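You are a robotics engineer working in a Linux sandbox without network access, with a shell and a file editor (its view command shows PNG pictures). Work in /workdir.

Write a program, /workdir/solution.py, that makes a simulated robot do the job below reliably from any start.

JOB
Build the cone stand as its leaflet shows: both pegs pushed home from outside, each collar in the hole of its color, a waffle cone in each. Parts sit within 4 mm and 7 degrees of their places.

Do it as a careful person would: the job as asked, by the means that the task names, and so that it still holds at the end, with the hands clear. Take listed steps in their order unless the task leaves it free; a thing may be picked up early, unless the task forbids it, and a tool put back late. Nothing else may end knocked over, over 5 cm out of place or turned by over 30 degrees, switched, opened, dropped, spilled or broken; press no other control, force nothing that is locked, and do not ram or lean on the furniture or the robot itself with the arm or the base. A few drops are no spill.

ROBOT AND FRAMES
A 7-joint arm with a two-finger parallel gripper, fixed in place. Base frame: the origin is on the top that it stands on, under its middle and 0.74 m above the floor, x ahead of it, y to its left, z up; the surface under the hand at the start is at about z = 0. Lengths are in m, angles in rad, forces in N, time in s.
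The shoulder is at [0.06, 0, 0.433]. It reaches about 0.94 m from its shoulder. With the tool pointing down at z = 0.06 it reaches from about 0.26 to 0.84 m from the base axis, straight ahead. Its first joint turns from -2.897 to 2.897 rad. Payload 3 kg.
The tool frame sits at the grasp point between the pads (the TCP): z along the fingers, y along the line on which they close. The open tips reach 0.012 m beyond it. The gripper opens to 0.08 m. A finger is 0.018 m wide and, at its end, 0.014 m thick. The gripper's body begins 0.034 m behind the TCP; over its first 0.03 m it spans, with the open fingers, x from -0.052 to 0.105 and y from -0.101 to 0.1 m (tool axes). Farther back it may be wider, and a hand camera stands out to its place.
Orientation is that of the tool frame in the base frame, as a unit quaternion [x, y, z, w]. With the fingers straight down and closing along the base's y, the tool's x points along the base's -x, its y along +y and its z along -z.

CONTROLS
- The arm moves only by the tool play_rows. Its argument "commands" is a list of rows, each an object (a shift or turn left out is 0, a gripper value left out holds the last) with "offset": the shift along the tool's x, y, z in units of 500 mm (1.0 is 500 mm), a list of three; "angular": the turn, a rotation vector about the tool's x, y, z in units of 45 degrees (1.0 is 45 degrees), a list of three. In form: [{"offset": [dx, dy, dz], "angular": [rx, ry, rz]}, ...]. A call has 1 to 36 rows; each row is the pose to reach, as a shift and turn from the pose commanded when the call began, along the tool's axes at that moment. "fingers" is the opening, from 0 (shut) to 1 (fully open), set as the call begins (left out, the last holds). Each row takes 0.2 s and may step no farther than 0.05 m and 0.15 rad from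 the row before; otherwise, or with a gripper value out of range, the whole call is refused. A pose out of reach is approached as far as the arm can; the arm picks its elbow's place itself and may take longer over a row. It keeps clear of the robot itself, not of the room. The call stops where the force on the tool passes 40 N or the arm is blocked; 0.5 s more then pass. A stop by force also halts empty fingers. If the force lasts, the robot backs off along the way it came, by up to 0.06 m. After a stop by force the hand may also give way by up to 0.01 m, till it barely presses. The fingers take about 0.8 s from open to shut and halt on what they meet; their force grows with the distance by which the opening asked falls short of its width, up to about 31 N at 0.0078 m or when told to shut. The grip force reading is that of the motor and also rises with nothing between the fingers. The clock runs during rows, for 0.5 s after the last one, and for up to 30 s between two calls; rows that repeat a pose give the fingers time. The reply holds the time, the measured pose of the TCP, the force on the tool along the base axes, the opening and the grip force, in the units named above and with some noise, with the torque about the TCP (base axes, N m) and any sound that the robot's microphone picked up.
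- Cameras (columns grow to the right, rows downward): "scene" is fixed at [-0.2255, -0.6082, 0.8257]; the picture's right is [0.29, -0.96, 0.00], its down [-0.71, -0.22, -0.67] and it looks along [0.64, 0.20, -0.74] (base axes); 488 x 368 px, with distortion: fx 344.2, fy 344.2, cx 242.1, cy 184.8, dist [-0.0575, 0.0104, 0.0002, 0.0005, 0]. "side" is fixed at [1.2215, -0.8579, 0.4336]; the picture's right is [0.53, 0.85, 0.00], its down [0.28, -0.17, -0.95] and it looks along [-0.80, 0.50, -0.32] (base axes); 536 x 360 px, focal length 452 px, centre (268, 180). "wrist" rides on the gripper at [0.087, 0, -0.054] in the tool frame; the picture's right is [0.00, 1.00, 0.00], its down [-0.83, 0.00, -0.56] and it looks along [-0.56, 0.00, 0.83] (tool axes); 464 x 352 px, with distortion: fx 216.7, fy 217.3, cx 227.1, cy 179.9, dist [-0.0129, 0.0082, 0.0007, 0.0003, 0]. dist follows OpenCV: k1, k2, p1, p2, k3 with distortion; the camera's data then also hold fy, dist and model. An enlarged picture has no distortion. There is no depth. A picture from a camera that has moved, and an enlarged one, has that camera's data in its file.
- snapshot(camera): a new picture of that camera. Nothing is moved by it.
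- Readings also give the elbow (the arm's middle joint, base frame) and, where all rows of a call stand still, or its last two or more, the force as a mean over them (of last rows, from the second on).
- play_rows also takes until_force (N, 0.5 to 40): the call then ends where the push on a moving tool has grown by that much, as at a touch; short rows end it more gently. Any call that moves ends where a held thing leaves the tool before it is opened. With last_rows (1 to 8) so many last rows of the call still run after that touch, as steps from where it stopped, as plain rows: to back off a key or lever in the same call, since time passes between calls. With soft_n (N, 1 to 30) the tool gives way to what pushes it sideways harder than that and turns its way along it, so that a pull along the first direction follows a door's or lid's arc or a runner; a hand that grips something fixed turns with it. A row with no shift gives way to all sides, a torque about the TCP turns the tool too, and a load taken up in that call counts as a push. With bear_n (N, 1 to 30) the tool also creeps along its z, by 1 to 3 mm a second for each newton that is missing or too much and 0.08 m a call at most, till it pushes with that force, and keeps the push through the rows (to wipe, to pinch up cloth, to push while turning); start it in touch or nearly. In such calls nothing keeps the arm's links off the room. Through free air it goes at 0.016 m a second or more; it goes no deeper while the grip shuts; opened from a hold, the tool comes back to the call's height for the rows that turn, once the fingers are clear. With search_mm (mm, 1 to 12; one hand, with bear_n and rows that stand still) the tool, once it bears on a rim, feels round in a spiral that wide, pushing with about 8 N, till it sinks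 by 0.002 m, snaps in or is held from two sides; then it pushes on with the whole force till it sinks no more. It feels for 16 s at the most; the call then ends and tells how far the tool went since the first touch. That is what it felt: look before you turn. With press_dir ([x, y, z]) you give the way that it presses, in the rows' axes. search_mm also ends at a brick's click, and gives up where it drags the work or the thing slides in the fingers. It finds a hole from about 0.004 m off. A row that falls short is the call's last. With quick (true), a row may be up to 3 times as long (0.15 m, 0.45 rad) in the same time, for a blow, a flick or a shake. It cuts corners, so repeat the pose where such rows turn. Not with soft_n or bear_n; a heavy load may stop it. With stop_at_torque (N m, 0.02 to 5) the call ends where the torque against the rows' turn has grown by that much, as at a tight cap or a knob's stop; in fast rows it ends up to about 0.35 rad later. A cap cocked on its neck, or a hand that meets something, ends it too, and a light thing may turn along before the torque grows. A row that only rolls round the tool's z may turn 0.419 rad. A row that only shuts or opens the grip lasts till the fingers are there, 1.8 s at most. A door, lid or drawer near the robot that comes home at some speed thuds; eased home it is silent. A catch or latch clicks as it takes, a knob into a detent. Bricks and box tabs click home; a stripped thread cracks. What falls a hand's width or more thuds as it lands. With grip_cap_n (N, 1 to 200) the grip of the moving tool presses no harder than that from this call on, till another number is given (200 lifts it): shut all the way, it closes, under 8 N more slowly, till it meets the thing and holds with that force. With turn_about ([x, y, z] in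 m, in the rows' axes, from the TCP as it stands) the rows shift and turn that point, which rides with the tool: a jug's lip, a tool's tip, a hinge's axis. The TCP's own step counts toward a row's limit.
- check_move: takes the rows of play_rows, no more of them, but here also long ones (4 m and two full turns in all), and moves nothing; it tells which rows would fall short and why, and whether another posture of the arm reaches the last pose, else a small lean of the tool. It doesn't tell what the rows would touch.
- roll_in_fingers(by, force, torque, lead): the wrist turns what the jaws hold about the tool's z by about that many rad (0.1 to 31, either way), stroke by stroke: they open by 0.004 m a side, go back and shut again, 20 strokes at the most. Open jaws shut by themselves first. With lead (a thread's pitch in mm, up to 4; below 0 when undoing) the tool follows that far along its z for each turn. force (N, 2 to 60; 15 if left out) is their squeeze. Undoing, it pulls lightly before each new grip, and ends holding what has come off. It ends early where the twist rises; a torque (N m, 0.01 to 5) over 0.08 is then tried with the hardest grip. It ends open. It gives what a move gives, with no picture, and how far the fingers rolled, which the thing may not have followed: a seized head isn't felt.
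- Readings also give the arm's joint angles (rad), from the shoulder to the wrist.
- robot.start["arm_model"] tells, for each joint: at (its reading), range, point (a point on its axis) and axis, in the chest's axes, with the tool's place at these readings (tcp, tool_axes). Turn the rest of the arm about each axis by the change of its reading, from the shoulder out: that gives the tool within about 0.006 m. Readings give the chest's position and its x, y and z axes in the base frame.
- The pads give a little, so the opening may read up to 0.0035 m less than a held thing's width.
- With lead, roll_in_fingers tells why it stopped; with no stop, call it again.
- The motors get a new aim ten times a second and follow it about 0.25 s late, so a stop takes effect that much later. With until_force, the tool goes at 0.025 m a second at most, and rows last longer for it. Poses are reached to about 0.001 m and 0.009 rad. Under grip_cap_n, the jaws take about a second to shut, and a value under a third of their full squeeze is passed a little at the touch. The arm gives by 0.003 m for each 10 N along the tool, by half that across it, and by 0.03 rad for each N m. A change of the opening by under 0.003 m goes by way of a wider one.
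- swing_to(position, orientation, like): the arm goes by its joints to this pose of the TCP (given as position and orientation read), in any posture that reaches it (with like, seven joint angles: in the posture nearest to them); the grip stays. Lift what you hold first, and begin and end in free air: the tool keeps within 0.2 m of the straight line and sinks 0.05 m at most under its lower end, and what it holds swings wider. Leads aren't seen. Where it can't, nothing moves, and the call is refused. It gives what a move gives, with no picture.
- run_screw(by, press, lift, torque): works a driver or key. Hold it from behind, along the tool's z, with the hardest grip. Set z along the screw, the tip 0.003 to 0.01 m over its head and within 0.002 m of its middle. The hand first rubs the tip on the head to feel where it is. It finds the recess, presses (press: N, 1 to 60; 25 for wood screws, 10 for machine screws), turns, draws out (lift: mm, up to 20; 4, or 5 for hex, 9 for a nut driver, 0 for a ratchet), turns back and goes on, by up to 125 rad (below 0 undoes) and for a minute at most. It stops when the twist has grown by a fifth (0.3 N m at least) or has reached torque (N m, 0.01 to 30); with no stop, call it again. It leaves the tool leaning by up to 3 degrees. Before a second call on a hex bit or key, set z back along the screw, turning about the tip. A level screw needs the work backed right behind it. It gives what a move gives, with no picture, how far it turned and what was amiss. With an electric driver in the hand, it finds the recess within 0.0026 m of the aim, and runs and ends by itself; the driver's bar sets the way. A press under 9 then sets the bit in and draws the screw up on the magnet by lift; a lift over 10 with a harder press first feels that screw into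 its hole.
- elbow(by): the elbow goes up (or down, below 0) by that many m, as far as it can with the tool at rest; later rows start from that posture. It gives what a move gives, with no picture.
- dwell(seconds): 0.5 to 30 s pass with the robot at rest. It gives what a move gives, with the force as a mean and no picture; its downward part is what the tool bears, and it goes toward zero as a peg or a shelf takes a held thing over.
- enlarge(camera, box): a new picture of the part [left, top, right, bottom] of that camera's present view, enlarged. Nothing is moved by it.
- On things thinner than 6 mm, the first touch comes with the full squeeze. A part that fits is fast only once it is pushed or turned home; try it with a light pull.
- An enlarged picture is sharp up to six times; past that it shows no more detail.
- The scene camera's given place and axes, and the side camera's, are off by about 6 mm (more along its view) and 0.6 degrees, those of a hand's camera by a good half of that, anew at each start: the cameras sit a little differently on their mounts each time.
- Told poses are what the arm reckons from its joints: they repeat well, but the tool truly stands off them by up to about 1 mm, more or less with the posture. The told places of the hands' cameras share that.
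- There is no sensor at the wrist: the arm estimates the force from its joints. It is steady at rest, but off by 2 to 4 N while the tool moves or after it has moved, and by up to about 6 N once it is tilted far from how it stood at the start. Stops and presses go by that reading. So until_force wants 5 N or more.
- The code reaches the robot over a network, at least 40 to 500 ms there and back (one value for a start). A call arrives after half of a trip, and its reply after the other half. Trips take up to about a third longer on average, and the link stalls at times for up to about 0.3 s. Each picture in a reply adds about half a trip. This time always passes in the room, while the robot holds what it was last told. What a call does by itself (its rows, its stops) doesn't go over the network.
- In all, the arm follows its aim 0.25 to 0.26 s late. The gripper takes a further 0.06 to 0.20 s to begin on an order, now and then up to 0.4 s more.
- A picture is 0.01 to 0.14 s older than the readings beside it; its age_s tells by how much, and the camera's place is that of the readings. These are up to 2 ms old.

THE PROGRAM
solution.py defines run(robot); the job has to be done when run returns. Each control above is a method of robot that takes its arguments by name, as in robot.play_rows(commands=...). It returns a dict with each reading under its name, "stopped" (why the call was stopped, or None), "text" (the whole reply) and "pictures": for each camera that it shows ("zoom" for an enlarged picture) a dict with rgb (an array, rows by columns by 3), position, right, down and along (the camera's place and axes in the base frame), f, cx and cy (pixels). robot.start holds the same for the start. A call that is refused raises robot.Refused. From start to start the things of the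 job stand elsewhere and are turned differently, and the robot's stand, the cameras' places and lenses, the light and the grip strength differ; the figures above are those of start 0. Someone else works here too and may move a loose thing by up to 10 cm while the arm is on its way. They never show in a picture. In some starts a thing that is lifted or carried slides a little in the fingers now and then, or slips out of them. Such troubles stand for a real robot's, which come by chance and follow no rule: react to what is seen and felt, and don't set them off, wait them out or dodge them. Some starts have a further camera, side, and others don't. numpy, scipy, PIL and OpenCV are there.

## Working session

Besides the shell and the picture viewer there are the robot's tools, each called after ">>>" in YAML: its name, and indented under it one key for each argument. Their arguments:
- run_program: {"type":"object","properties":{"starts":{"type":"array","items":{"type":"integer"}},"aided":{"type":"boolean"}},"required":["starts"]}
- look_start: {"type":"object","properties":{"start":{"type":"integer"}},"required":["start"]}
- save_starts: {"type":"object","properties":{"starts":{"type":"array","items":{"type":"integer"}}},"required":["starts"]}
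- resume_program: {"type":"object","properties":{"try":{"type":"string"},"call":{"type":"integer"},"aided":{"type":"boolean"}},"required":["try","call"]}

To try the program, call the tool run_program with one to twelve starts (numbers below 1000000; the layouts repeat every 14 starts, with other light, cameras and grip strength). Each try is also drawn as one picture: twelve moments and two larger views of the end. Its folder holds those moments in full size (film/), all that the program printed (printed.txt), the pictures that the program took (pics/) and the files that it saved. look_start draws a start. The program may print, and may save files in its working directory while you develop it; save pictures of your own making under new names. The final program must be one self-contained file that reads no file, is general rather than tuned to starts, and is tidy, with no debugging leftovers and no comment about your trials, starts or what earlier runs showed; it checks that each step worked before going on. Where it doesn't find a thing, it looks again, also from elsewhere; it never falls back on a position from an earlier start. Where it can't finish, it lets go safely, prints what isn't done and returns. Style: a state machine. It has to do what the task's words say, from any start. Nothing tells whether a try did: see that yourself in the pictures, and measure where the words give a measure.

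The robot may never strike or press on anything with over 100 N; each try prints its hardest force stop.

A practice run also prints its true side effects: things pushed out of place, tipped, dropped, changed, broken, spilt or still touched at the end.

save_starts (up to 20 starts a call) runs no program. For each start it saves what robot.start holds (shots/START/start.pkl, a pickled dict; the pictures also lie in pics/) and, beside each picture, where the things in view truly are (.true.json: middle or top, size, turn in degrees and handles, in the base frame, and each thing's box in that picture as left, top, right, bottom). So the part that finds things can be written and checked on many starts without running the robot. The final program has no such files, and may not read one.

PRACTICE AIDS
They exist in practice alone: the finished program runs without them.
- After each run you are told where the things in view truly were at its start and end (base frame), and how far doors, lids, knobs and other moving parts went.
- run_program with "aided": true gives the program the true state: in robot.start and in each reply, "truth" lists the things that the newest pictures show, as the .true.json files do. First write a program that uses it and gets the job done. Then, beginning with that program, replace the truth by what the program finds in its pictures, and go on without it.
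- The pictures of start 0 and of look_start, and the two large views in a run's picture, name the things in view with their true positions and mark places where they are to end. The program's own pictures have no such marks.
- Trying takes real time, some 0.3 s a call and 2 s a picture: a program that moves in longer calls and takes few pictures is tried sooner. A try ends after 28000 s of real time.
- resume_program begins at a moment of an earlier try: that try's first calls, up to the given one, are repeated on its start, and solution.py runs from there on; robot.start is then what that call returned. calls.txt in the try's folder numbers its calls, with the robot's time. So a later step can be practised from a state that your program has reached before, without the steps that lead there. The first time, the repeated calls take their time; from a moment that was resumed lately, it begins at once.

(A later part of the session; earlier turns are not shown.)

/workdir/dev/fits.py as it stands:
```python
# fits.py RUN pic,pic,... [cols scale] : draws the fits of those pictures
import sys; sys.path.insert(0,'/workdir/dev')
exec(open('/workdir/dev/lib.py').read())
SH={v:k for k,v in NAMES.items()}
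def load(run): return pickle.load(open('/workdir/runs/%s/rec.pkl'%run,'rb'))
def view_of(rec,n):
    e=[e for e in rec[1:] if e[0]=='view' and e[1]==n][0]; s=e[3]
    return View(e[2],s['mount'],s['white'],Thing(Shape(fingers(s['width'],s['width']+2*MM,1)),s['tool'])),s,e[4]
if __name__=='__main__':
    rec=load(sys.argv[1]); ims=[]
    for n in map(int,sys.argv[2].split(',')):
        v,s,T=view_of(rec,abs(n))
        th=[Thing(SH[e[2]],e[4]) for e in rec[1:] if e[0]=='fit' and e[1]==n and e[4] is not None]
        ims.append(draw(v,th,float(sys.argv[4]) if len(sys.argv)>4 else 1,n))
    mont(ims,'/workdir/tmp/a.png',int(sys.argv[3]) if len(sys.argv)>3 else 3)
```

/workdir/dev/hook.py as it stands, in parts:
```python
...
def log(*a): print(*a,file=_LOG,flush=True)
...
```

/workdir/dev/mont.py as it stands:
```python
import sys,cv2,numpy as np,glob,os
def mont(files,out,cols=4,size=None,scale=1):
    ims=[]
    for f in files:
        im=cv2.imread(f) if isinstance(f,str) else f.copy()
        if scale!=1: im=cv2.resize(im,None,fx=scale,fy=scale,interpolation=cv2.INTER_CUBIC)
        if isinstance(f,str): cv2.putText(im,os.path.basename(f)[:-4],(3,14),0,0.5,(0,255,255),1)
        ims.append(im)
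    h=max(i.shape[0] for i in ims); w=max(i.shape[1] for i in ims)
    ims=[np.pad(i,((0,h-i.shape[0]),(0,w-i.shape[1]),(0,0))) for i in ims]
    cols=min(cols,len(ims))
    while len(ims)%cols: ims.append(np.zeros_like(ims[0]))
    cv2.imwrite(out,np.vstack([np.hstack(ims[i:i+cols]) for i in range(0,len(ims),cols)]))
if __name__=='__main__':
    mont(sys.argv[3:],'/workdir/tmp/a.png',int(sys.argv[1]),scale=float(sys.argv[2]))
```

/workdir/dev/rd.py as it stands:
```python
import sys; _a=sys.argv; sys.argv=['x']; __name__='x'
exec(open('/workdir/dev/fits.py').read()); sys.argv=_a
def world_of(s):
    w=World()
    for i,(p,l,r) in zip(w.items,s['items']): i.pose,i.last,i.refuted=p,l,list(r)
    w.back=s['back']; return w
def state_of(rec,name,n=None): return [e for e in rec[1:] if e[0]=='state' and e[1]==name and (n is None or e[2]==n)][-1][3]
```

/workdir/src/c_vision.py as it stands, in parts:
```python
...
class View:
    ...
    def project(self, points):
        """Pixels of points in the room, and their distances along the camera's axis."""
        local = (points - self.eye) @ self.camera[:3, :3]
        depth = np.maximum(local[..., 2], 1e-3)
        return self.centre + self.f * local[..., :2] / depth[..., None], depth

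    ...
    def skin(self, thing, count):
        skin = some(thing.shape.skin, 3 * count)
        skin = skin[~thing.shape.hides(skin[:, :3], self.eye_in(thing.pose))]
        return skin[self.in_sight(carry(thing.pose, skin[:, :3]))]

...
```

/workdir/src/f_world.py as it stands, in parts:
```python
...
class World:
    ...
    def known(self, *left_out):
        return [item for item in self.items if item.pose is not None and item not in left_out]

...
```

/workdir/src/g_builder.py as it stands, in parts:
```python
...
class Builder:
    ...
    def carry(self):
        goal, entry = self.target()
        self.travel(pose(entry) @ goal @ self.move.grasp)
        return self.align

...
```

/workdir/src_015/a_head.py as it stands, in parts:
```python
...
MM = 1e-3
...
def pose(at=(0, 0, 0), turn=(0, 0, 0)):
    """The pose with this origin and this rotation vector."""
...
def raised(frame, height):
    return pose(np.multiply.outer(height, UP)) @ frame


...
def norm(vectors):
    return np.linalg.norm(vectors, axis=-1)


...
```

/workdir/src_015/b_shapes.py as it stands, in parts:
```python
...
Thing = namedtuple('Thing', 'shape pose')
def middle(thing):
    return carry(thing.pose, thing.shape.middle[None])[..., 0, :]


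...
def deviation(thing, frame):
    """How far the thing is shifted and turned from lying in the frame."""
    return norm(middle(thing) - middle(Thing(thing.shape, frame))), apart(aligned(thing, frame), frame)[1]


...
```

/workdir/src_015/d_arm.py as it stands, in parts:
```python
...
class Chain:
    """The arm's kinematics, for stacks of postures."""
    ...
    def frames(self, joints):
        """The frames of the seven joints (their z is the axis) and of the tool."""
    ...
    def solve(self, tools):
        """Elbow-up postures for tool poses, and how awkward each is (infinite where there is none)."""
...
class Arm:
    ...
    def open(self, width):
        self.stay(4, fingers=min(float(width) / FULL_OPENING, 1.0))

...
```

```bash
cd /workdir; sed -n '1076,1082p' runs/016_start7/dev.txt | cut -c1-420; cat > tmp/q.py <<'EOF'
exec(open('/workdir/dev/rd.py').read())
rec=load('016_start7'); ch=Chain(rec[0])
for e in rec[1:]:
    if e[0]=='state' and 440<e[2]<447:
        s=e[3]; F=ch.frames(s['joints'][None]); print(e[1:3],s['joints'],'elbow',F[3,0,:3,3],'wrist',F[4,0,:3,3],'tcp',s['tool'][:3,3])
        if s['move']:
            w=world_of(s); t=raised(w.items[s['part']].pose@s['move'][0],0.06); print('   planned',ch.solve(t[None]), ch.solve(raised(t,0.25)[None]))
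EOF
python3 tmp/q.py; python3 dev/mont.py 2 1.3 runs/016_start7/film/1[01]_*.png start0/pics/000_scene.png start0/pics/000_side.png
```

```text
== inspect #441 cpu361 right peg (interim)
   #442 t1302 16 finge=0.38 [  65.3 -186.3  185.4] F [ 0.  -0.6 -1.3] w30.9 q357 1.7 1.5 1.8 -1.0  out of reach, approached as far as the arm can: row 8 (row 8: joint 4 at its end (1 is at the shoulder); short by 0.001 m and 0.105 rad)
   #443 t1304 10  [  65.6 -186.7  350. ] F [-0.2  0.2 -1.7] w30.9 q357 1.0 0.7 1.8 -0.9  
   #444 t1307 swing_to  [  74.  -183.8  369.8] F [-1.4  0.4 -0.9] w30.9 q357 0.8 0.6 1.8 -0.8 STOP the arm was blocked; the commanded pose is now the measured one the forearm leant on something, up to 65 N | hardest press of base, trunk or arm so far: 63 N | stops so far: 1 | stopped: the arm was blocked; the commanded pose is now the measured one
   #445 t1310 11  [  66.2 -191.   179.9] F [-1.1  1.2 -0.7] w30.9 q357 1.6 1.2 1.3 -0.8  hardest press of base, trunk or arm so far: 63 N | stops so far: 1
   pic 161 #446 f248
     ptray True sup 0.66 col 0.76 seen 0.42 d [-0.2 -0.7 -0. ] 0.1 
('choose', 441) [-2.82 -1.24  2.02  2.88  1.54  1.38 -0.94] elbow [0.38 0.03 0.5 ] wrist [ 0.14 -0.22  0.31] tcp [ 0.07 -0.18  0.1 ]
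   planned (array([[-1.54,  0.25,  0.  ,  3.  ,  0.01,  0.33, -0.  ]]), array([inf])) (array([[-1.54, -0.81, -0.  ,  2.94,  0.  ,  1.45,  0.  ]]), array([2.25]))
('plan', 441) [-2.82 -1.24  2.02  2.88  1.54  1.38 -0.94] elbow [0.38 0.03 0.5 ] wrist [ 0.14 -0.22  0.31] tcp [ 0.07 -0.18  0.1 ]
   planned (array([[-1.54,  0.25,  0.  ,  3.  ,  0.01,  0.33, -0.  ]]), array([inf])) (array([[-1.54, -0.81, -0.  ,  2.94,  0.  ,  1.45,  0.  ]]), array([2.25]))
('inspect', 441) [-2.82 -1.24  2.02  2.88  1.54  1.38 -0.94] elbow [0.38 0.03 0.5 ] wrist [ 0.14 -0.22  0.31] tcp [ 0.07 -0.18  0.1 ]
   planned (array([[-1.54,  0.25,  0.  ,  3.  ,  0.01,  0.33, -0.  ]]), array([inf])) (array([[-1.54, -0.81, -0.  ,  2.94,  0.  ,  1.45,  0.  ]]), array([2.25]))
('pick', 446) [-2.69 -1.    1.64  2.97  1.16  1.28 -0.79] elbow [0.34 0.04 0.6 ] wrist [ 0.13 -0.22  0.39] tcp [ 0.07 -0.19  0.18]
   planned (array([[-1.54,  0.25,  0.  ,  3.01,  0.01,  0.33, -0.  ]]), array([inf])) (array([[-1.54, -0.82, -0.  ,  2.94,  0.  ,  1.46,  0.  ]]), array([inf]))
```

View /workdir/tmp/a.png

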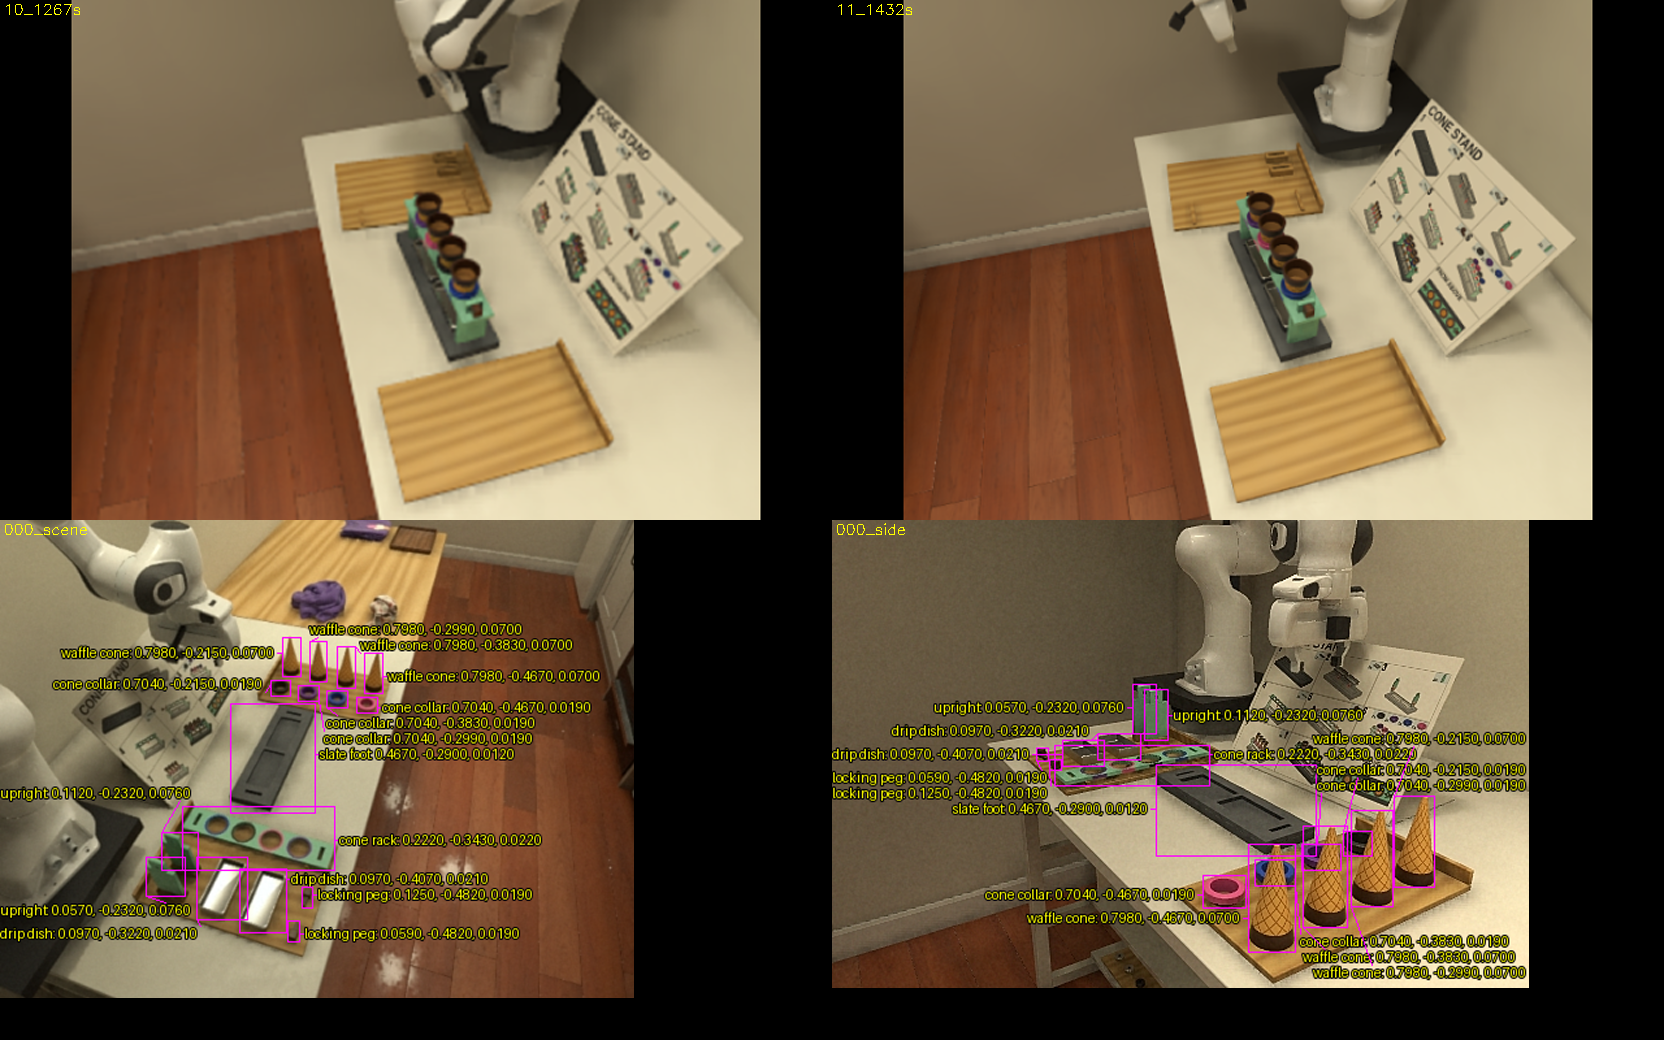

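```bash
cd /workdir; cat > tmp/q.py <<'EOF'
exec(open('/workdir/dev/rd.py').read())
from scipy.optimize import least_squares
rec=load('016_start7'); ch=Chain(rec[0])
for tcp,q in (((74,-183.8,369.8),(0.8,0.6,1.8,-0.8)),((71.3,-187.4,367.4),(0.9,0.6,1.8,-0.8))):
    f=lambda x: np.array([x[0],x[1],q[0],x[2],*q[1:]])
    r=least_squares(lambda x: ch.frames(f(x)[None])[7,0,:3,3]-np.array(tcp)*MM,[-2.3,-1,2.9]); F=ch.frames(f(r.x)[None]); print(f(r.x),r.cost,'elbow',F[3,0,:3,3],'j3',F[2,0,:3,3])
for run in ('016_start0','016_start1','016_start3','016_start7'):
    rec=load(run); ch=Chain(rec[0]); E=[e for e in rec[1:] if e[0] in('state','view')]
    Q=np.array([e[3]['joints'] for e in E]); F=ch.frames(Q); y=F[3,:,1,3]; k=np.argsort(-y)[:4]
    print(run,[(E[i][0],E[i][1],F[3,i,:3,3].round(2).tolist()) for i in k]); print('  q',Q.min(0),Q.max(0),'back',E[-1][3]['back'][:2,3])
EOF
python3 tmp/q.py; grep -c "out of reach" runs/016*/dev.txt; grep -h "out of reach" runs/016_start[013]/dev.txt | cut -c1-230 | head
```

```text
[-2.47 -1.24  0.8   2.89  0.6   1.8  -0.8 ] 4.1577735678140435e-22 elbow [0.32 0.13 0.59] j3 [0.29 0.19 0.54]
[-2.49 -1.31  0.9   2.87  0.6   1.8  -0.8 ] 7.604424012322053e-19 elbow [0.33 0.13 0.56] j3 [0.3  0.18 0.52]
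016_start0 [('view', 97, [0.02, 0.12, 0.73]), ('view', 109, [-0.0, 0.11, 0.73]), ('view', 121, [-0.01, 0.11, 0.73]), ('view', 133, [-0.02, 0.11, 0.73])]
  q [-1.39 -1.02 -1.29  0.89 -0.85 -0.16 -3.13] [0.25 1.32 0.74 2.94 1.66 1.44 1.6 ] back [ 0.45 -0.16]
016_start1 [('view', 8, [0.06, 0.12, 0.74]), ('view', 9, [0.01, 0.04, 0.75]), ('state', 'search', [0.01, 0.04, 0.75]), ('state', 'calibrate', [0.01, 0.04, 0.75])]
  q [-1.55 -0.62 -0.94  1.08 -0.54 -0.15 -3.14] [0.07 0.99 0.64 2.97 1.83 1.51 1.49] back [ 0.39 -0.16]
016_start3 [('view', 144, [0.26, 0.14, 0.65]), ('view', 147, [0.3, 0.14, 0.6]), ('view', 6, [-0.09, 0.09, 0.71]), ('state', 'plan', [0.21, 0.08, 0.71])]
  q [-1.58 -0.9  -2.53  0.81 -0.85 -0.17 -3.46] [0.9  1.43 0.67 2.96 1.76 1.74 1.55] back [ 0.45 -0.15]
016_start7 [('view', 155, [0.11, 0.14, 0.73]), ('view', 148, [0.11, 0.14, 0.72]), ('state', 'search', [0.11, 0.14, 0.72]), ('view', 170, [0.35, 0.12, 0.51])]
  q [-2.85 -1.43 -1.35  0.83 -0.98 -0.12 -3.18] [0.39 1.42 2.02 3.03 1.74 1.66 1.52] back [ 0.46 -0.15]
runs/016_start0/dev.txt:0
runs/016_start1/dev.txt:0
runs/016_start3/dev.txt:0
runs/016_start7/dev.txt:3
```

```bash
cd /workdir; cat > dev/c1.py <<'EOF'
exec(open('/workdir/dev/rd.py').read())
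out=[]
for run in sys.argv[1:]:
    rec=load(run); F={}
    for e in rec[1:]:
        if e[0]=='fit' and e[5] and e[4] is not None: F.setdefault(e[1],[]).append(e)
    for n,fs in F.items():
        v,s,T=view_of(rec,n); w=world_of(s); lin=cv2.GaussianBlur(v.rgb,(0,0),1.2)/v.white
        for f in fs:
            th=Thing(SH[f[2]],f[4])
            if 'tray' not in f[2] and (not T or min(norm(middle(th)-s['drift']-t['centre']) for t in T)>0.004): continue
            v.blockers=[i for i in w.known() if not(i.shape is th.shape and deviation(i,f[4])[0]<0.02)]
            sk=v.skin(th,40)
            if len(sk)<8: continue
            px=(v.project(carry(th.pose,sk[:,:3]))[0]+0.5).astype(int)
            out+=[(run,f[2],int(k),*c) for k,c in zip(sk[:,3],lin[px[:,1],px[:,0]])]
pickle.dump(out,open('/workdir/tmp/c1.pkl','wb'))
EOF
python3 dev/c1.py 016_start0 016_start1 016_start3 016_start7; cat > tmp/q.py <<'EOF'
import pickle,numpy as np
np.set_printoptions(suppress=True,linewidth=200,precision=2)
D=pickle.load(open('/workdir/tmp/c1.pkl','rb'))
for name,k in (('peg',5),('cone',5),('cone',6),('dish',2),('foot',1),('upright',3),('rack',3),('ctray',4),('purple',7),('pink',8),('black',9),('blue',10)):
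    A=np.array([d[3:] for d in D if d[1]==name and d[2]==k]); L=np.log(A+0.04); H=np.c_[L[:,0]-L[:,1],L[:,2]-L[:,1],L.max(1)]
    s='%-7s %d n%d'%(name,k,len(A))
    for lo,hi in ((-9,-2),(-2,-1.5),(-1.5,-1),(-1,-0.5),(-0.5,0),(0,9)):
        m=(H[:,2]>=lo)&(H[:,2]<hi)
        s+=' | %2.0f%% '%(100*m.mean())+('%.2f~%.2f %.2f~%.2f'%tuple(x for c in (0,1) for x in (np.median(H[m,c]),np.subtract(*np.percentile(H[m,c],(84,16)))/2)) if m.mean()>0.02 else ' '*19)
    print(s)
EOF
python3 tmp/q.py
```

```text
peg     5 n7501 |  1%                     | 10% 0.26~0.11 -0.33~0.17 | 38% 0.24~0.12 -0.26~0.19 | 41% 0.20~0.09 -0.17~0.16 |  9% 0.15~0.11 -0.19~0.17 |  1%                    
cone    5 n1617 |  7% 0.40~0.11 -0.25~0.08 | 16% 0.37~0.11 -0.46~0.23 | 40% 0.31~0.09 -0.32~0.26 | 31% 0.24~0.09 -0.40~0.24 |  6% 0.22~0.03 -0.37~0.07 |  0%                    
cone    6 n6138 |  1%                     |  0%                     |  1%                     | 24% 0.35~0.04 -0.71~0.12 | 64% 0.31~0.05 -0.62~0.13 | 10% 0.25~0.07 -0.54~0.21
dish    2 n3557 |  1%                     |  3% 0.06~0.16 -0.13~0.35 | 26% 0.01~0.12 -0.05~0.26 | 40% 0.00~0.05 -0.01~0.08 | 22% -0.02~0.02 0.03~0.03 |  8% -0.04~0.01 0.08~0.02
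foot    1 n1429 |  4% 0.02~0.04 -0.07~0.04 |  6% -0.01~0.03 -0.03~0.05 | 27% -0.02~0.02 0.01~0.04 | 51% -0.03~0.02 0.06~0.04 | 13% -0.04~0.03 0.03~0.07 |  0%                    
upright 3 n3325 |  0%                     |  3% -0.28~0.05 -0.18~0.05 | 15% -0.28~0.09 -0.21~0.07 | 61% -0.29~0.09 -0.18~0.05 | 21% -0.30~0.11 -0.14~0.04 |  0%                    
rack    3 n2646 |  0%                     |  1%                     | 10% -0.19~0.14 -0.21~0.12 | 24% -0.25~0.15 -0.12~0.13 | 40% -0.31~0.08 -0.08~0.05 | 25% -0.31~0.03 -0.05~0.03
ctray   4 n2079 |  0%                     |  1%                     |  2%                     | 12% 0.23~0.05 -0.42~0.14 | 62% 0.20~0.03 -0.38~0.07 | 23% 0.18~0.03 -0.34~0.06
purple  7 n1148 |  0%                     |  9% 0.38~0.15 0.47~0.16 | 22% 0.38~0.14 0.54~0.22 | 42% 0.32~0.14 0.50~0.23 | 26% 0.37~0.12 0.69~0.21 |  1%                    
pink    8 n1417 |  0%                     |  0%                     |  8% 0.96~0.25 0.21~0.26 | 36% 0.77~0.24 0.28~0.14 | 40% 0.64~0.16 0.31~0.14 | 16% 0.56~0.09 0.35~0.07
black   9 n1579 | 11% 0.25~0.15 -0.26~0.13 | 39% 0.06~0.13 -0.13~0.18 | 40% 0.06~0.10 -0.10~0.19 |  9% 0.14~0.11 -0.20~0.17 |  0%                     |  0%                    
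blue    10 n1791 |  0%                     |  5% 0.14~0.13 0.37~0.22 | 22% -0.04~0.19 0.51~0.22 | 35% -0.08~0.16 0.52~0.20 | 33% -0.16~0.16 0.58~0.20 |  4% -0.17~0.08 0.55~0.11
```

```bash
cd /workdir; ls; ls src dev; wc -l src/*; cat dev/mk.sh; cat src/a_head.py src/b_shapes.py
```

```text
__pycache__
dev
pics
runs
shots
solution.py
src
src_014
src_015
start0
tmp
dev:
arm1.py
b1.py
b2.py
base0.py
c1.py
fits.py
hook.py
ih.py
k2.py
k3.py
kin.py
lg.py
lib.py
m8.py
mk.sh
mont.py
ortho.py
p1.py
p2.py
p3.py
proto.py
r.py
rd.py
seq.sh
t1.py
t2.py
t3.py
t4.py
t5.py
t6.py
t7.py
tl.py
tr.py
vis0.py

src:
a_head.py
b_shapes.py
c_vision.py
d_arm.py
e_plan.py
f_world.py
g_builder.py
  113 src/a_head.py
  272 src/b_shapes.py
  319 src/c_vision.py
  154 src/d_arm.py
  214 src/e_plan.py
  209 src/f_world.py
  413 src/g_builder.py
 1694 total
#!/bin/bash
# mk.sh [final | 'RESUME tuple']
cd /workdir
if [ "$1" = final ]; then cat src/*.py > solution.py; else (cat src/*.py dev/hook.py; echo "RESUME=${1:-None}") > solution.py; fi
python3 -m py_compile solution.py && wc -l solution.py
"""Builds the cone stand as its leaflet shows.

The parts are found with the wrist camera by fitting their models to the pictures.  Grasps and paths are
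planned on a height map of everything that was found.  A state machine (Builder) takes the parts in the
leaflet's order, and looks at each one before it is gripped, in the hand, and again in its place.
Lengths are in m and angles in rad, except in the part models, which are in mm.
"""
from collections import Counter, namedtuple
from functools import cached_property, lru_cache

import cv2
import numpy as np
from scipy.spatial.transform import Rotation

MM = 1e-3
DEG = np.pi / 180
UP = np.array([0.0, 0.0, 1.0])


class Trouble(Exception):
    """A step did not go as planned."""


# ---------------------------------------------------------------- poses (4 x 4, singly or in stacks)

def pose(at=(0, 0, 0), turn=(0, 0, 0)):
    """The pose with this origin and this rotation vector."""
    at, turn = np.broadcast_arrays(np.asarray(at, float), np.asarray(turn, float))
    result = np.zeros(at.shape[:-1] + (4, 4))
    result[..., :3, :3] = Rotation.from_rotvec(turn.reshape(-1, 3).copy()).as_matrix().reshape(at.shape + (3,))
    result[..., :3, 3] = at
    result[..., 3, 3] = 1
    return result


def spin(axis, angle):
    """Turns about the x, y or z axis (0, 1 or 2)."""
    return pose(turn=np.multiply.outer(angle, np.eye(3)[axis]))


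def from_axes(at, x, y, z):
    result = pose(at)
    result[:3, :3] = Rotation.from_matrix(np.column_stack([x, y, z])).as_matrix()
    return result


def inverse(frame):
    return np.linalg.inv(frame)


def rotvec(frame):
    return Rotation.from_matrix(frame[..., :3, :3]).as_rotvec()


def carry(frame, points):
    """Points given in the frame (or in each of a stack of frames), in the frame's parent."""
    return points @ frame[..., :3, :3].swapaxes(-1, -2) + frame[..., None, :3, 3]


def apart(first, second):
    """The distance and the angle between two poses."""
    step = inverse(first) @ second
    return norm(step[..., :3, 3]), norm(rotvec(step))


def between(first, second, shares):
    """Poses on the straight way from the first to the second."""
    step = inverse(first) @ second
    return first @ pose(shares[:, None] * step[..., :3, 3], shares[:, None] * rotvec(step))


def paced(chain, step, turn=0.14):
    """Poses along a chain of poses, at most a step and a turn apart, that start and end gently."""
    chain = np.array(chain)
    distances, angles = apart(chain[:-1], chain[1:])
    efforts = np.r_[0, np.cumsum(np.maximum(distances / step, angles / turn) + 1e-9)]
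    ramp = np.arange(np.ceil(efforts[-1]) + 2 if efforts[-1] > 0.1 else 1) + 1
    shares = np.cumsum(np.minimum(np.minimum(ramp, ramp[::-1]), 3))
    marks = np.interp(shares / shares[-1] * efforts[-1], efforts, np.arange(len(chain)))
    links = np.minimum(marks.astype(int), len(chain) - 2)
    return between(chain[links], chain[links + 1], marks - links)


def raised(frame, height):
    return pose(np.multiply.outer(height, UP)) @ frame


def heading(frame):
    return np.arctan2(frame[..., 1, 0] - frame[..., 0, 1], frame[..., 0, 0] + frame[..., 1, 1])


def norm(vectors):
    return np.linalg.norm(vectors, axis=-1)


def unit(vectors):
    return vectors / (norm(vectors)[..., None] + 1e-12)


def span(reach, step):
    """Evenly spaced values from -reach to reach, zero among them."""
    return np.linspace(-reach, reach, 2 * int(np.ceil(reach / step - 1e-9)) + 1)


def grid(*axes):
    return np.stack(np.meshgrid(*axes, indexing='ij'), -1).reshape(-1, len(axes))


def some(rows, count):
    """At most so many of the rows, taken from all over."""
    return rows[np.sort(np.random.default_rng(0).permutation(len(rows))[:count])]


# ---------------------------------------------------------------- models of the parts

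AIR, SLATE, STEEL, GREEN, WOOD, BROWN, WAFFLE, PURPLE, PINK, BLACK, BLUE, TABLE = range(12)


class Prism:
    """A prism (in mm) over a rectangle of half sizes a, b with corner radius r, wider at its top by grow."""

    def __init__(self, tint, a, b, bottom, top, x=0, y=0, r=0, grow=0):
        self.tint = tint
        self.middle, self.half = np.array([x, y]) * MM, np.array([a, b]) * MM
        self.bottom, self.top, self.r = bottom * MM, top * MM, r * MM
        self.slope = grow / (top - bottom)
        self.round = a == b == r

    def holds(self, points):
        x, y = (np.abs(points[..., k] - self.middle[k]) - self.half[k] + self.r for k in (0, 1))
        z = points[..., 2]
        outside = np.hypot(np.maximum(x, 0), np.maximum(y, 0)) - self.r if self.r else np.maximum(x, y)
        return (outside <= self.slope * (z - self.bottom)) & (z >= self.bottom) & (z <= self.top)

    def outline(self, z, step):
        """Points round the prism at this height, and their outward directions."""
        grown = self.slope * (z - self.bottom)
        r = self.r + grown if self.r else 0
        core = self.half + grown - r
        points, angles = [], []
        for side in range(4):
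            first, second = (core * [(1, -1), (1, 1), (-1, 1), (-1, -1)][k % 4] for k in (side, side + 1))
            count = int(np.ceil(norm(second - first) / step - 1e-6))
            points += [first + (second - first) * (k + 0.5) / count for k in range(count)]
            angles += [side] * count
            count = int(np.ceil(r * np.pi / 2 / step))
            points += [second] * count
            angles += [side + (k + 0.5) / count for k in range(count)]
        angles = np.array(angles) * np.pi / 2
        outward = np.c_[np.cos(angles), np.sin(angles), 0 * angles]
        return np.c_[np.array(points) + self.middle, 0 * angles + z] + r * outward, outward

    def heights(self, step):
        count = int(np.ceil((self.top - self.bottom) / step))
        return self.bottom + (self.top - self.bottom) * (np.arange(count) + 0.5) / count

    def edges(self, step):
        """Rows of a point and a direction along the prism's edges."""
        rows = []
        for z in (self.bottom, self.top):
            points, outward = self.outline(z, step)
            rows.append(np.c_[points, np.cross(UP, outward)])
        for corner in grid((-1, 1), (-1, 1)) if not self.r else ():
            z = self.heights(step)
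            places = self.middle + corner * (self.half + self.slope * (z[:, None] - self.bottom))
            along = np.r_[corner * self.slope, 1]
            rows.append(np.c_[places, z, np.tile(along / norm(along), (len(z), 1))])
        return np.vstack(rows)

    def contour(self, eye, step):
        """Like edges, for the two lines at which a round prism curves out of sight."""
        off = eye[:2] - self.middle
        cosine = (self.r + self.slope * (eye[2] - self.bottom)) / (norm(off) + 1e-9)
        rows = [np.empty((0, 6))]
        for side in (-1, 1) if self.round and abs(cosine) < 0.97 else ():
            angle = np.arctan2(off[1], off[0]) + side * np.arccos(cosine)
            outward, z = np.array([np.cos(angle), np.sin(angle)]), self.heights(step)
            places = self.middle + np.outer(self.r + self.slope * (z - self.bottom), outward)
            along = np.r_[outward * self.slope, 1]
            rows.append(np.c_[places, z, np.tile(along / norm(along), (len(z), 1))])
        return np.vstack(rows)

    def skin(self, step):
        """Rows of a point and a direction across the prism's faces."""
        rows = [np.c_[self.outline(z, step)] for z in self.heights(step)]
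        for z in (self.bottom, self.top):
            half = self.half + self.slope * (z - self.bottom) - 1e-5
            places = self.middle + grid(span(half[0], step), span(half[1], step))
            points = np.c_[places, np.full(len(places), z)]
            points = points[self.holds(points)]
            rows.append(np.c_[points, np.tile(UP, (len(points), 1))])
        return np.vstack(rows)


def disc(tint, r, bottom, top, x=0, grow=0):
    return Prism(tint, r, r, bottom, top, x=x, r=r, grow=grow)


Pinch = namedtuple('Pinch', 'at axis width cost')


class Shape:
    """A solid made of prisms; later ones override earlier ones, and those of AIR cut holes.

    Its origin is the middle of its underside as it sits in the stand.  symmetry counts the turns about z
    that leave it alike.  rests are the turns (in degrees) in which it can lie, the usual one first, releases
    those in which it is let go to lie so, and lift is its height over the tray as it is laid out.  Pinches
    tell where, along which axis and across what width it can be gripped, and squeeze how hard.
    """

    def __init__(self, prisms, step=3, rounding=0, symmetry=1, rests=((0, 0, 0),), releases=None, lift=0,
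                 pinches=(), squeeze=200):
        self.prisms, self.pinches, self.squeeze = prisms, pinches, squeeze
        self.step, self.rounding, self.lift = step * MM, rounding * MM, lift * MM
        self.round = symmetry > 2
        self.twins = spin(2, np.arange(symmetry) * 2 * np.pi / symmetry)
        self.turns = pose(turn=np.array([rests, releases or rests], float) * DEG)
        solids = [p for p in prisms if p.tint != AIR]
        halves = [p.half + max(p.slope, 0) * (p.top - p.bottom) for p in solids]
        self.low = np.min([np.r_[p.middle - h, p.bottom] for p, h in zip(solids, halves)], 0)
        self.high = np.max([np.r_[p.middle + h, p.top] for p, h in zip(solids, halves)], 0)
        self.middle = (self.low + self.high) / 2
        self.radius = norm(self.high - self.low) / 2
        self.corners = grid(*zip(self.low, self.high))

    def tint_at(self, points):
        tints = np.zeros(points.shape[:-1], int)
        for prism in self.prisms:
            tints[prism.holds(points)] = prism.tint
        return tints

    @cached_property
    def creases(self):
        """The edges at which the surface bends or changes colour, and the way out of those that are square."""
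        edges = np.vstack([p.edges(self.step) for p in self.prisms])
        edges = edges[np.sort(np.unique(np.round(edges[:, :3], 4), axis=0, return_index=True)[1])]
        first = unit(np.cross(edges[:, 3:], np.where(np.abs(edges[:, 5:]) > 0.3, [1.0, 0, 0], UP)))
        angles = (np.arange(12)[:, None, None] + 0.4) * np.pi / 6
        probes = np.cos(angles) * first + np.sin(angles) * np.cross(edges[:, 3:], first)
        tints = self.tint_at(edges[:, :3] + 0.3 * MM * probes)
        solid = (tints != AIR).sum(0)
        painted = tints.max(0) != np.where(tints == AIR, TABLE, tints).min(0)
        outward = unit((probes * (tints == AIR)[..., None]).sum(0)) * (solid == 3)[:, None]
        return np.c_[edges, outward][(solid > 0) & (solid < 12) & ((solid != 6) | painted)]

    def edges(self, eye):
        """Rows of a point and a direction along each line that it shows to an eye in its own frame."""
        edges = np.vstack([self.creases] + [np.pad(p.contour(eye, self.step), ((0, 0), (0, 3)))
                                            for p in self.prisms if p.tint != AIR])
        points, along, outward = np.split(edges, 3, axis=1)
        aside = np.cross(unit(eye - points), along)
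        end_on, aside = norm(aside) < 0.25, unit(aside)
        aside *= np.where(self.tint_at(points + 0.2 * MM * aside) == AIR, 1, -1)[:, None]
        shown = ~end_on & ~self.hides(points + 0.2 * MM * aside, eye)
        facing = (aside * outward).sum(1, keepdims=True)
        bulge = np.where(np.abs(facing) > 0.71, aside * np.sign(facing), outward)
        return np.c_[points + self.rounding * (bulge - np.sqrt(2) * outward), along][shown]

    @cached_property
    def skin(self):
        """Rows of a point on the surface and its tint."""
        rows = np.vstack([p.skin(1.4 * MM) for p in self.prisms])
        inner, outer = (self.tint_at(rows[:, :3] + side * 0.2 * MM * rows[:, 3:]) for side in (-1, 1))
        return np.c_[rows[:, :3], inner + outer][(inner == AIR) != (outer == AIR)]

    @cached_property
    def points(self):
        """A thinner cloud of surface points."""
        points = self.skin[:, :3]
        return points[np.unique(np.round(points / (5 * MM)), axis=0, return_index=True)[1]]

    def grounded(self, turns):
        """The poses with these turns in which it touches the ground, with its middle over the origin."""
        lowest = carry(turns, self.skin[:, :3])[..., 2].min(1)
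        return pose(-np.c_[carry(turns, self.middle[None])[:, 0, :2], lowest]) @ turns

    @cached_property
    def rests(self):
        return self.grounded(self.turns[0])

    @cached_property
    def releases(self):
        return raised(self.grounded(self.turns[1]), 2 * MM)

    def headings(self, frame):
        """The angle about the vertical after which it looks the same again as it lies."""
        return 2 * np.pi / (len(self.twins) if abs(frame[2, 2]) > 0.9 else 1)

    def hides(self, points, eye):
        """Which of the points it keeps from an eye; all in its own frame."""
        rays = eye - points
        rays /= norm(rays)[:, None]
        with np.errstate(divide='ignore', invalid='ignore'):
            walls = (np.array([self.low, self.high])[:, None] - points) / rays
        enter = np.maximum(np.nanmax(walls.min(0), 1), 0.8 * MM)
        leave = np.minimum(np.nanmin(walls.max(0), 1), norm(eye - points))
        hidden = enter < leave
        steps = enter[hidden] + (leave - enter)[hidden] * np.linspace(0.01, 0.99, 36)[:, None] ** 1.6
        hidden[hidden] = self.tint_at(points[hidden] + steps[..., None] * rays[hidden]).any(0)
        return hidden


Thing = namedtuple('Thing', 'shape pose')


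def middle(thing):
    return carry(thing.pose, thing.shape.middle[None])[..., 0, :]


def aligned(thing, frame):
    """Of the poses in which the thing looks as it does now, the nearest to the frame."""
    if thing.shape.round:
        return thing.pose @ spin(2, heading(inverse(thing.pose) @ frame))
    twins = thing.pose @ thing.shape.twins
    return twins[apart(twins, frame)[1].argmin()]


def deviation(thing, frame):
    """How far the thing is shifted and turned from lying in the frame."""
    return norm(middle(thing) - middle(Thing(thing.shape, frame))), apart(aligned(thing, frame), frame)[1]


RECESS_X, SLOT_X = 62, 140
RINGS = {PURPLE: -93, PINK: -31, BLACK: 31, BLUE: 93}
COLOUR_NAMES = {PURPLE: 'purple', PINK: 'pink', BLACK: 'black', BLUE: 'blue'}
BOTH = (-1, 1)

FOOT = Shape([Prism(SLATE, 165, 50, 0, 24)]
             + [Prism(AIR, 57.4, 28.4, 16, 24, x=s * RECESS_X) for s in BOTH]
             + [Prism(AIR, 4.6, 20.7, 6, 24, x=s * SLOT_X) for s in BOTH], step=4, symmetry=2)

DISH = Shape([Prism(STEEL, 56, 27, 0, 22, r=6.5), Prism(AIR, 53.2, 24.2, 2.7, 22, r=4)],
             rounding=1.2, symmetry=2, rests=((0, 0, 0), (180, 0, 0), (90, 0, 0), (0, 90, 0)),
             pinches=(Pinch((54.6, 0, 21), 0, 2.8, 0), Pinch((0, 25.6, 21), 1, 2.8, 1), Pinch((0, 0, 11), 1, 54, 2),
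                      Pinch((0, 10, 11), 2, 22, 3), Pinch((30, 0, 11), 1, 54, 3)))

UPRIGHT = Shape([Prism(GREEN, 2, 18, 0, 2, grow=2), Prism(GREEN, 4, 20, 2, 18), Prism(GREEN, 4, 28, 18, 100),
                 Prism(GREEN, 4, 15, 100, 128), Prism(GREEN, 4, 15, 128, 130, grow=-2), Prism(AIR, 4, 4.6, 108, 117.4)],
                step=2, symmetry=2, rests=((0, 0, 0), (0, 90, 0)), lift=0.7,
                pinches=(Pinch((0, 0, 116), 0, 8, 0), Pinch((0, 0, 116), 1, 30, 2), Pinch((0, 0, 85), 1, 56, 2)))

RACK = Shape([Prism(GREEN, 162, 29, 0, 8)]
             + [disc(tint, 26.2, 7.5, 8, x=x) for tint, x in RINGS.items()]
             + [disc(AIR, 22.3, 0, 8, x=x) for x in RINGS.values()]
             + [Prism(AIR, 4.8, 15.8, 0, 8, x=s * SLOT_X) for s in BOTH], step=4, rounding=0.3, lift=8,
             pinches=(Pinch((0, 0, 6), 0, 19, 0), Pinch((0, 0, 6), 1, 58, 1)))

PEG = Shape([Prism(BROWN, 8, 8, 0, 18, x=-10), Prism(BROWN, 10, 4.1, 0, 8.2, x=8)], step=1.2, rounding=0.7,
            rests=((0, 0, 0), (90, 0, 0), (-90, 0, 0), (180, 0, 0), (0, -90, 0)),
            pinches=(Pinch((-14, 0, 9), 1, 16, 0), Pinch((-10, 0, 9), 1, 16, 1), Pinch((-10, 0, 9), 2, 18, 1)))

COLLARS = {tint: Shape([disc(tint, 21.5, 0, 7.5), disc(tint, 26.4, 7.5, 18), disc(AIR, 15, 0, 18, grow=3.4)],
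                       step=2, rounding=0.3, symmetry=24, rests=((0, 0, 0), (180, 0, 0), (0, 90, 0)),
                       pinches=(Pinch((0, 0, 13), 1, 53, 0), Pinch((0, 22, 13), 1, 9, 2)))
           for tint in RINGS}

CONE = Shape([disc(WAFFLE, 3.4, 0, 102, grow=19.2), disc(BROWN, 22.7, 102, 120, grow=3.4),
              disc(AIR, 3, 10, 120, grow=20.5)],
             step=2, symmetry=24, rests=((0, 180, 0), (0, 79.3, 0)), releases=((0, 180, 0), (0, 94, 0)), squeeze=6,
             pinches=(Pinch((0, 0, 42), 1, 25, 0), Pinch((0, 0, 106), 1, 49, 0)))

PART_TRAY = Shape([Prism(WOOD, 119.5, 172, 0, 10), Prism(WOOD, 119.5, 4, 10, 34, y=168)]
                  + [Prism(WOOD, 35, 3.5, 10, 18, x=80, y=s * 124 - 5.5) for s in BOTH]
                  + [Prism(WOOD, 12, 29, 10, 27, x=x, y=105.5) for x in (-85, -30)], step=6)
CONE_TRAY = Shape([Prism(WOOD, 100, 172, 0, 10), Prism(WOOD, 100, 4, 10, 34, y=168)], step=6)
TRAY_TOP = 10 * MM


def fingers(narrow, wide, margin=0):
    """The room (in the tool frame) that the fingers sweep between two openings, with a margin in mm."""
    inner, outer = narrow / MM / 2, wide / MM / 2
    return [Prism(BLACK, x + margin, (outer - inner + thick) / 2 + margin, back, front,
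                  y=s * ((outer + inner + thick) / 2 + set_back))
            for s in BOTH for x, thick, set_back, back, front in ((9, 14.5, 0, -8, 12), (10.5, 21, 4, -34, -8))]


def palm(margin=0):
    """The gripper's body and its camera."""
    blocks = ((21, 102, -60, -34, 0), (31, 102, -140, -60, 0), (17, 18, -81, -43, -36),
              (19, 15, -83, -47, 91), (30, 7, -98, -68, 50))
    return [Prism(BLACK, a + margin, b + margin, back - margin, front + margin, x=x) for a, b, back, front, x in blocks]


def cloud(prisms, step):
    return np.vstack([rows[:, :3] for p in prisms for rows in (p.edges(step), p.skin(step))])
```

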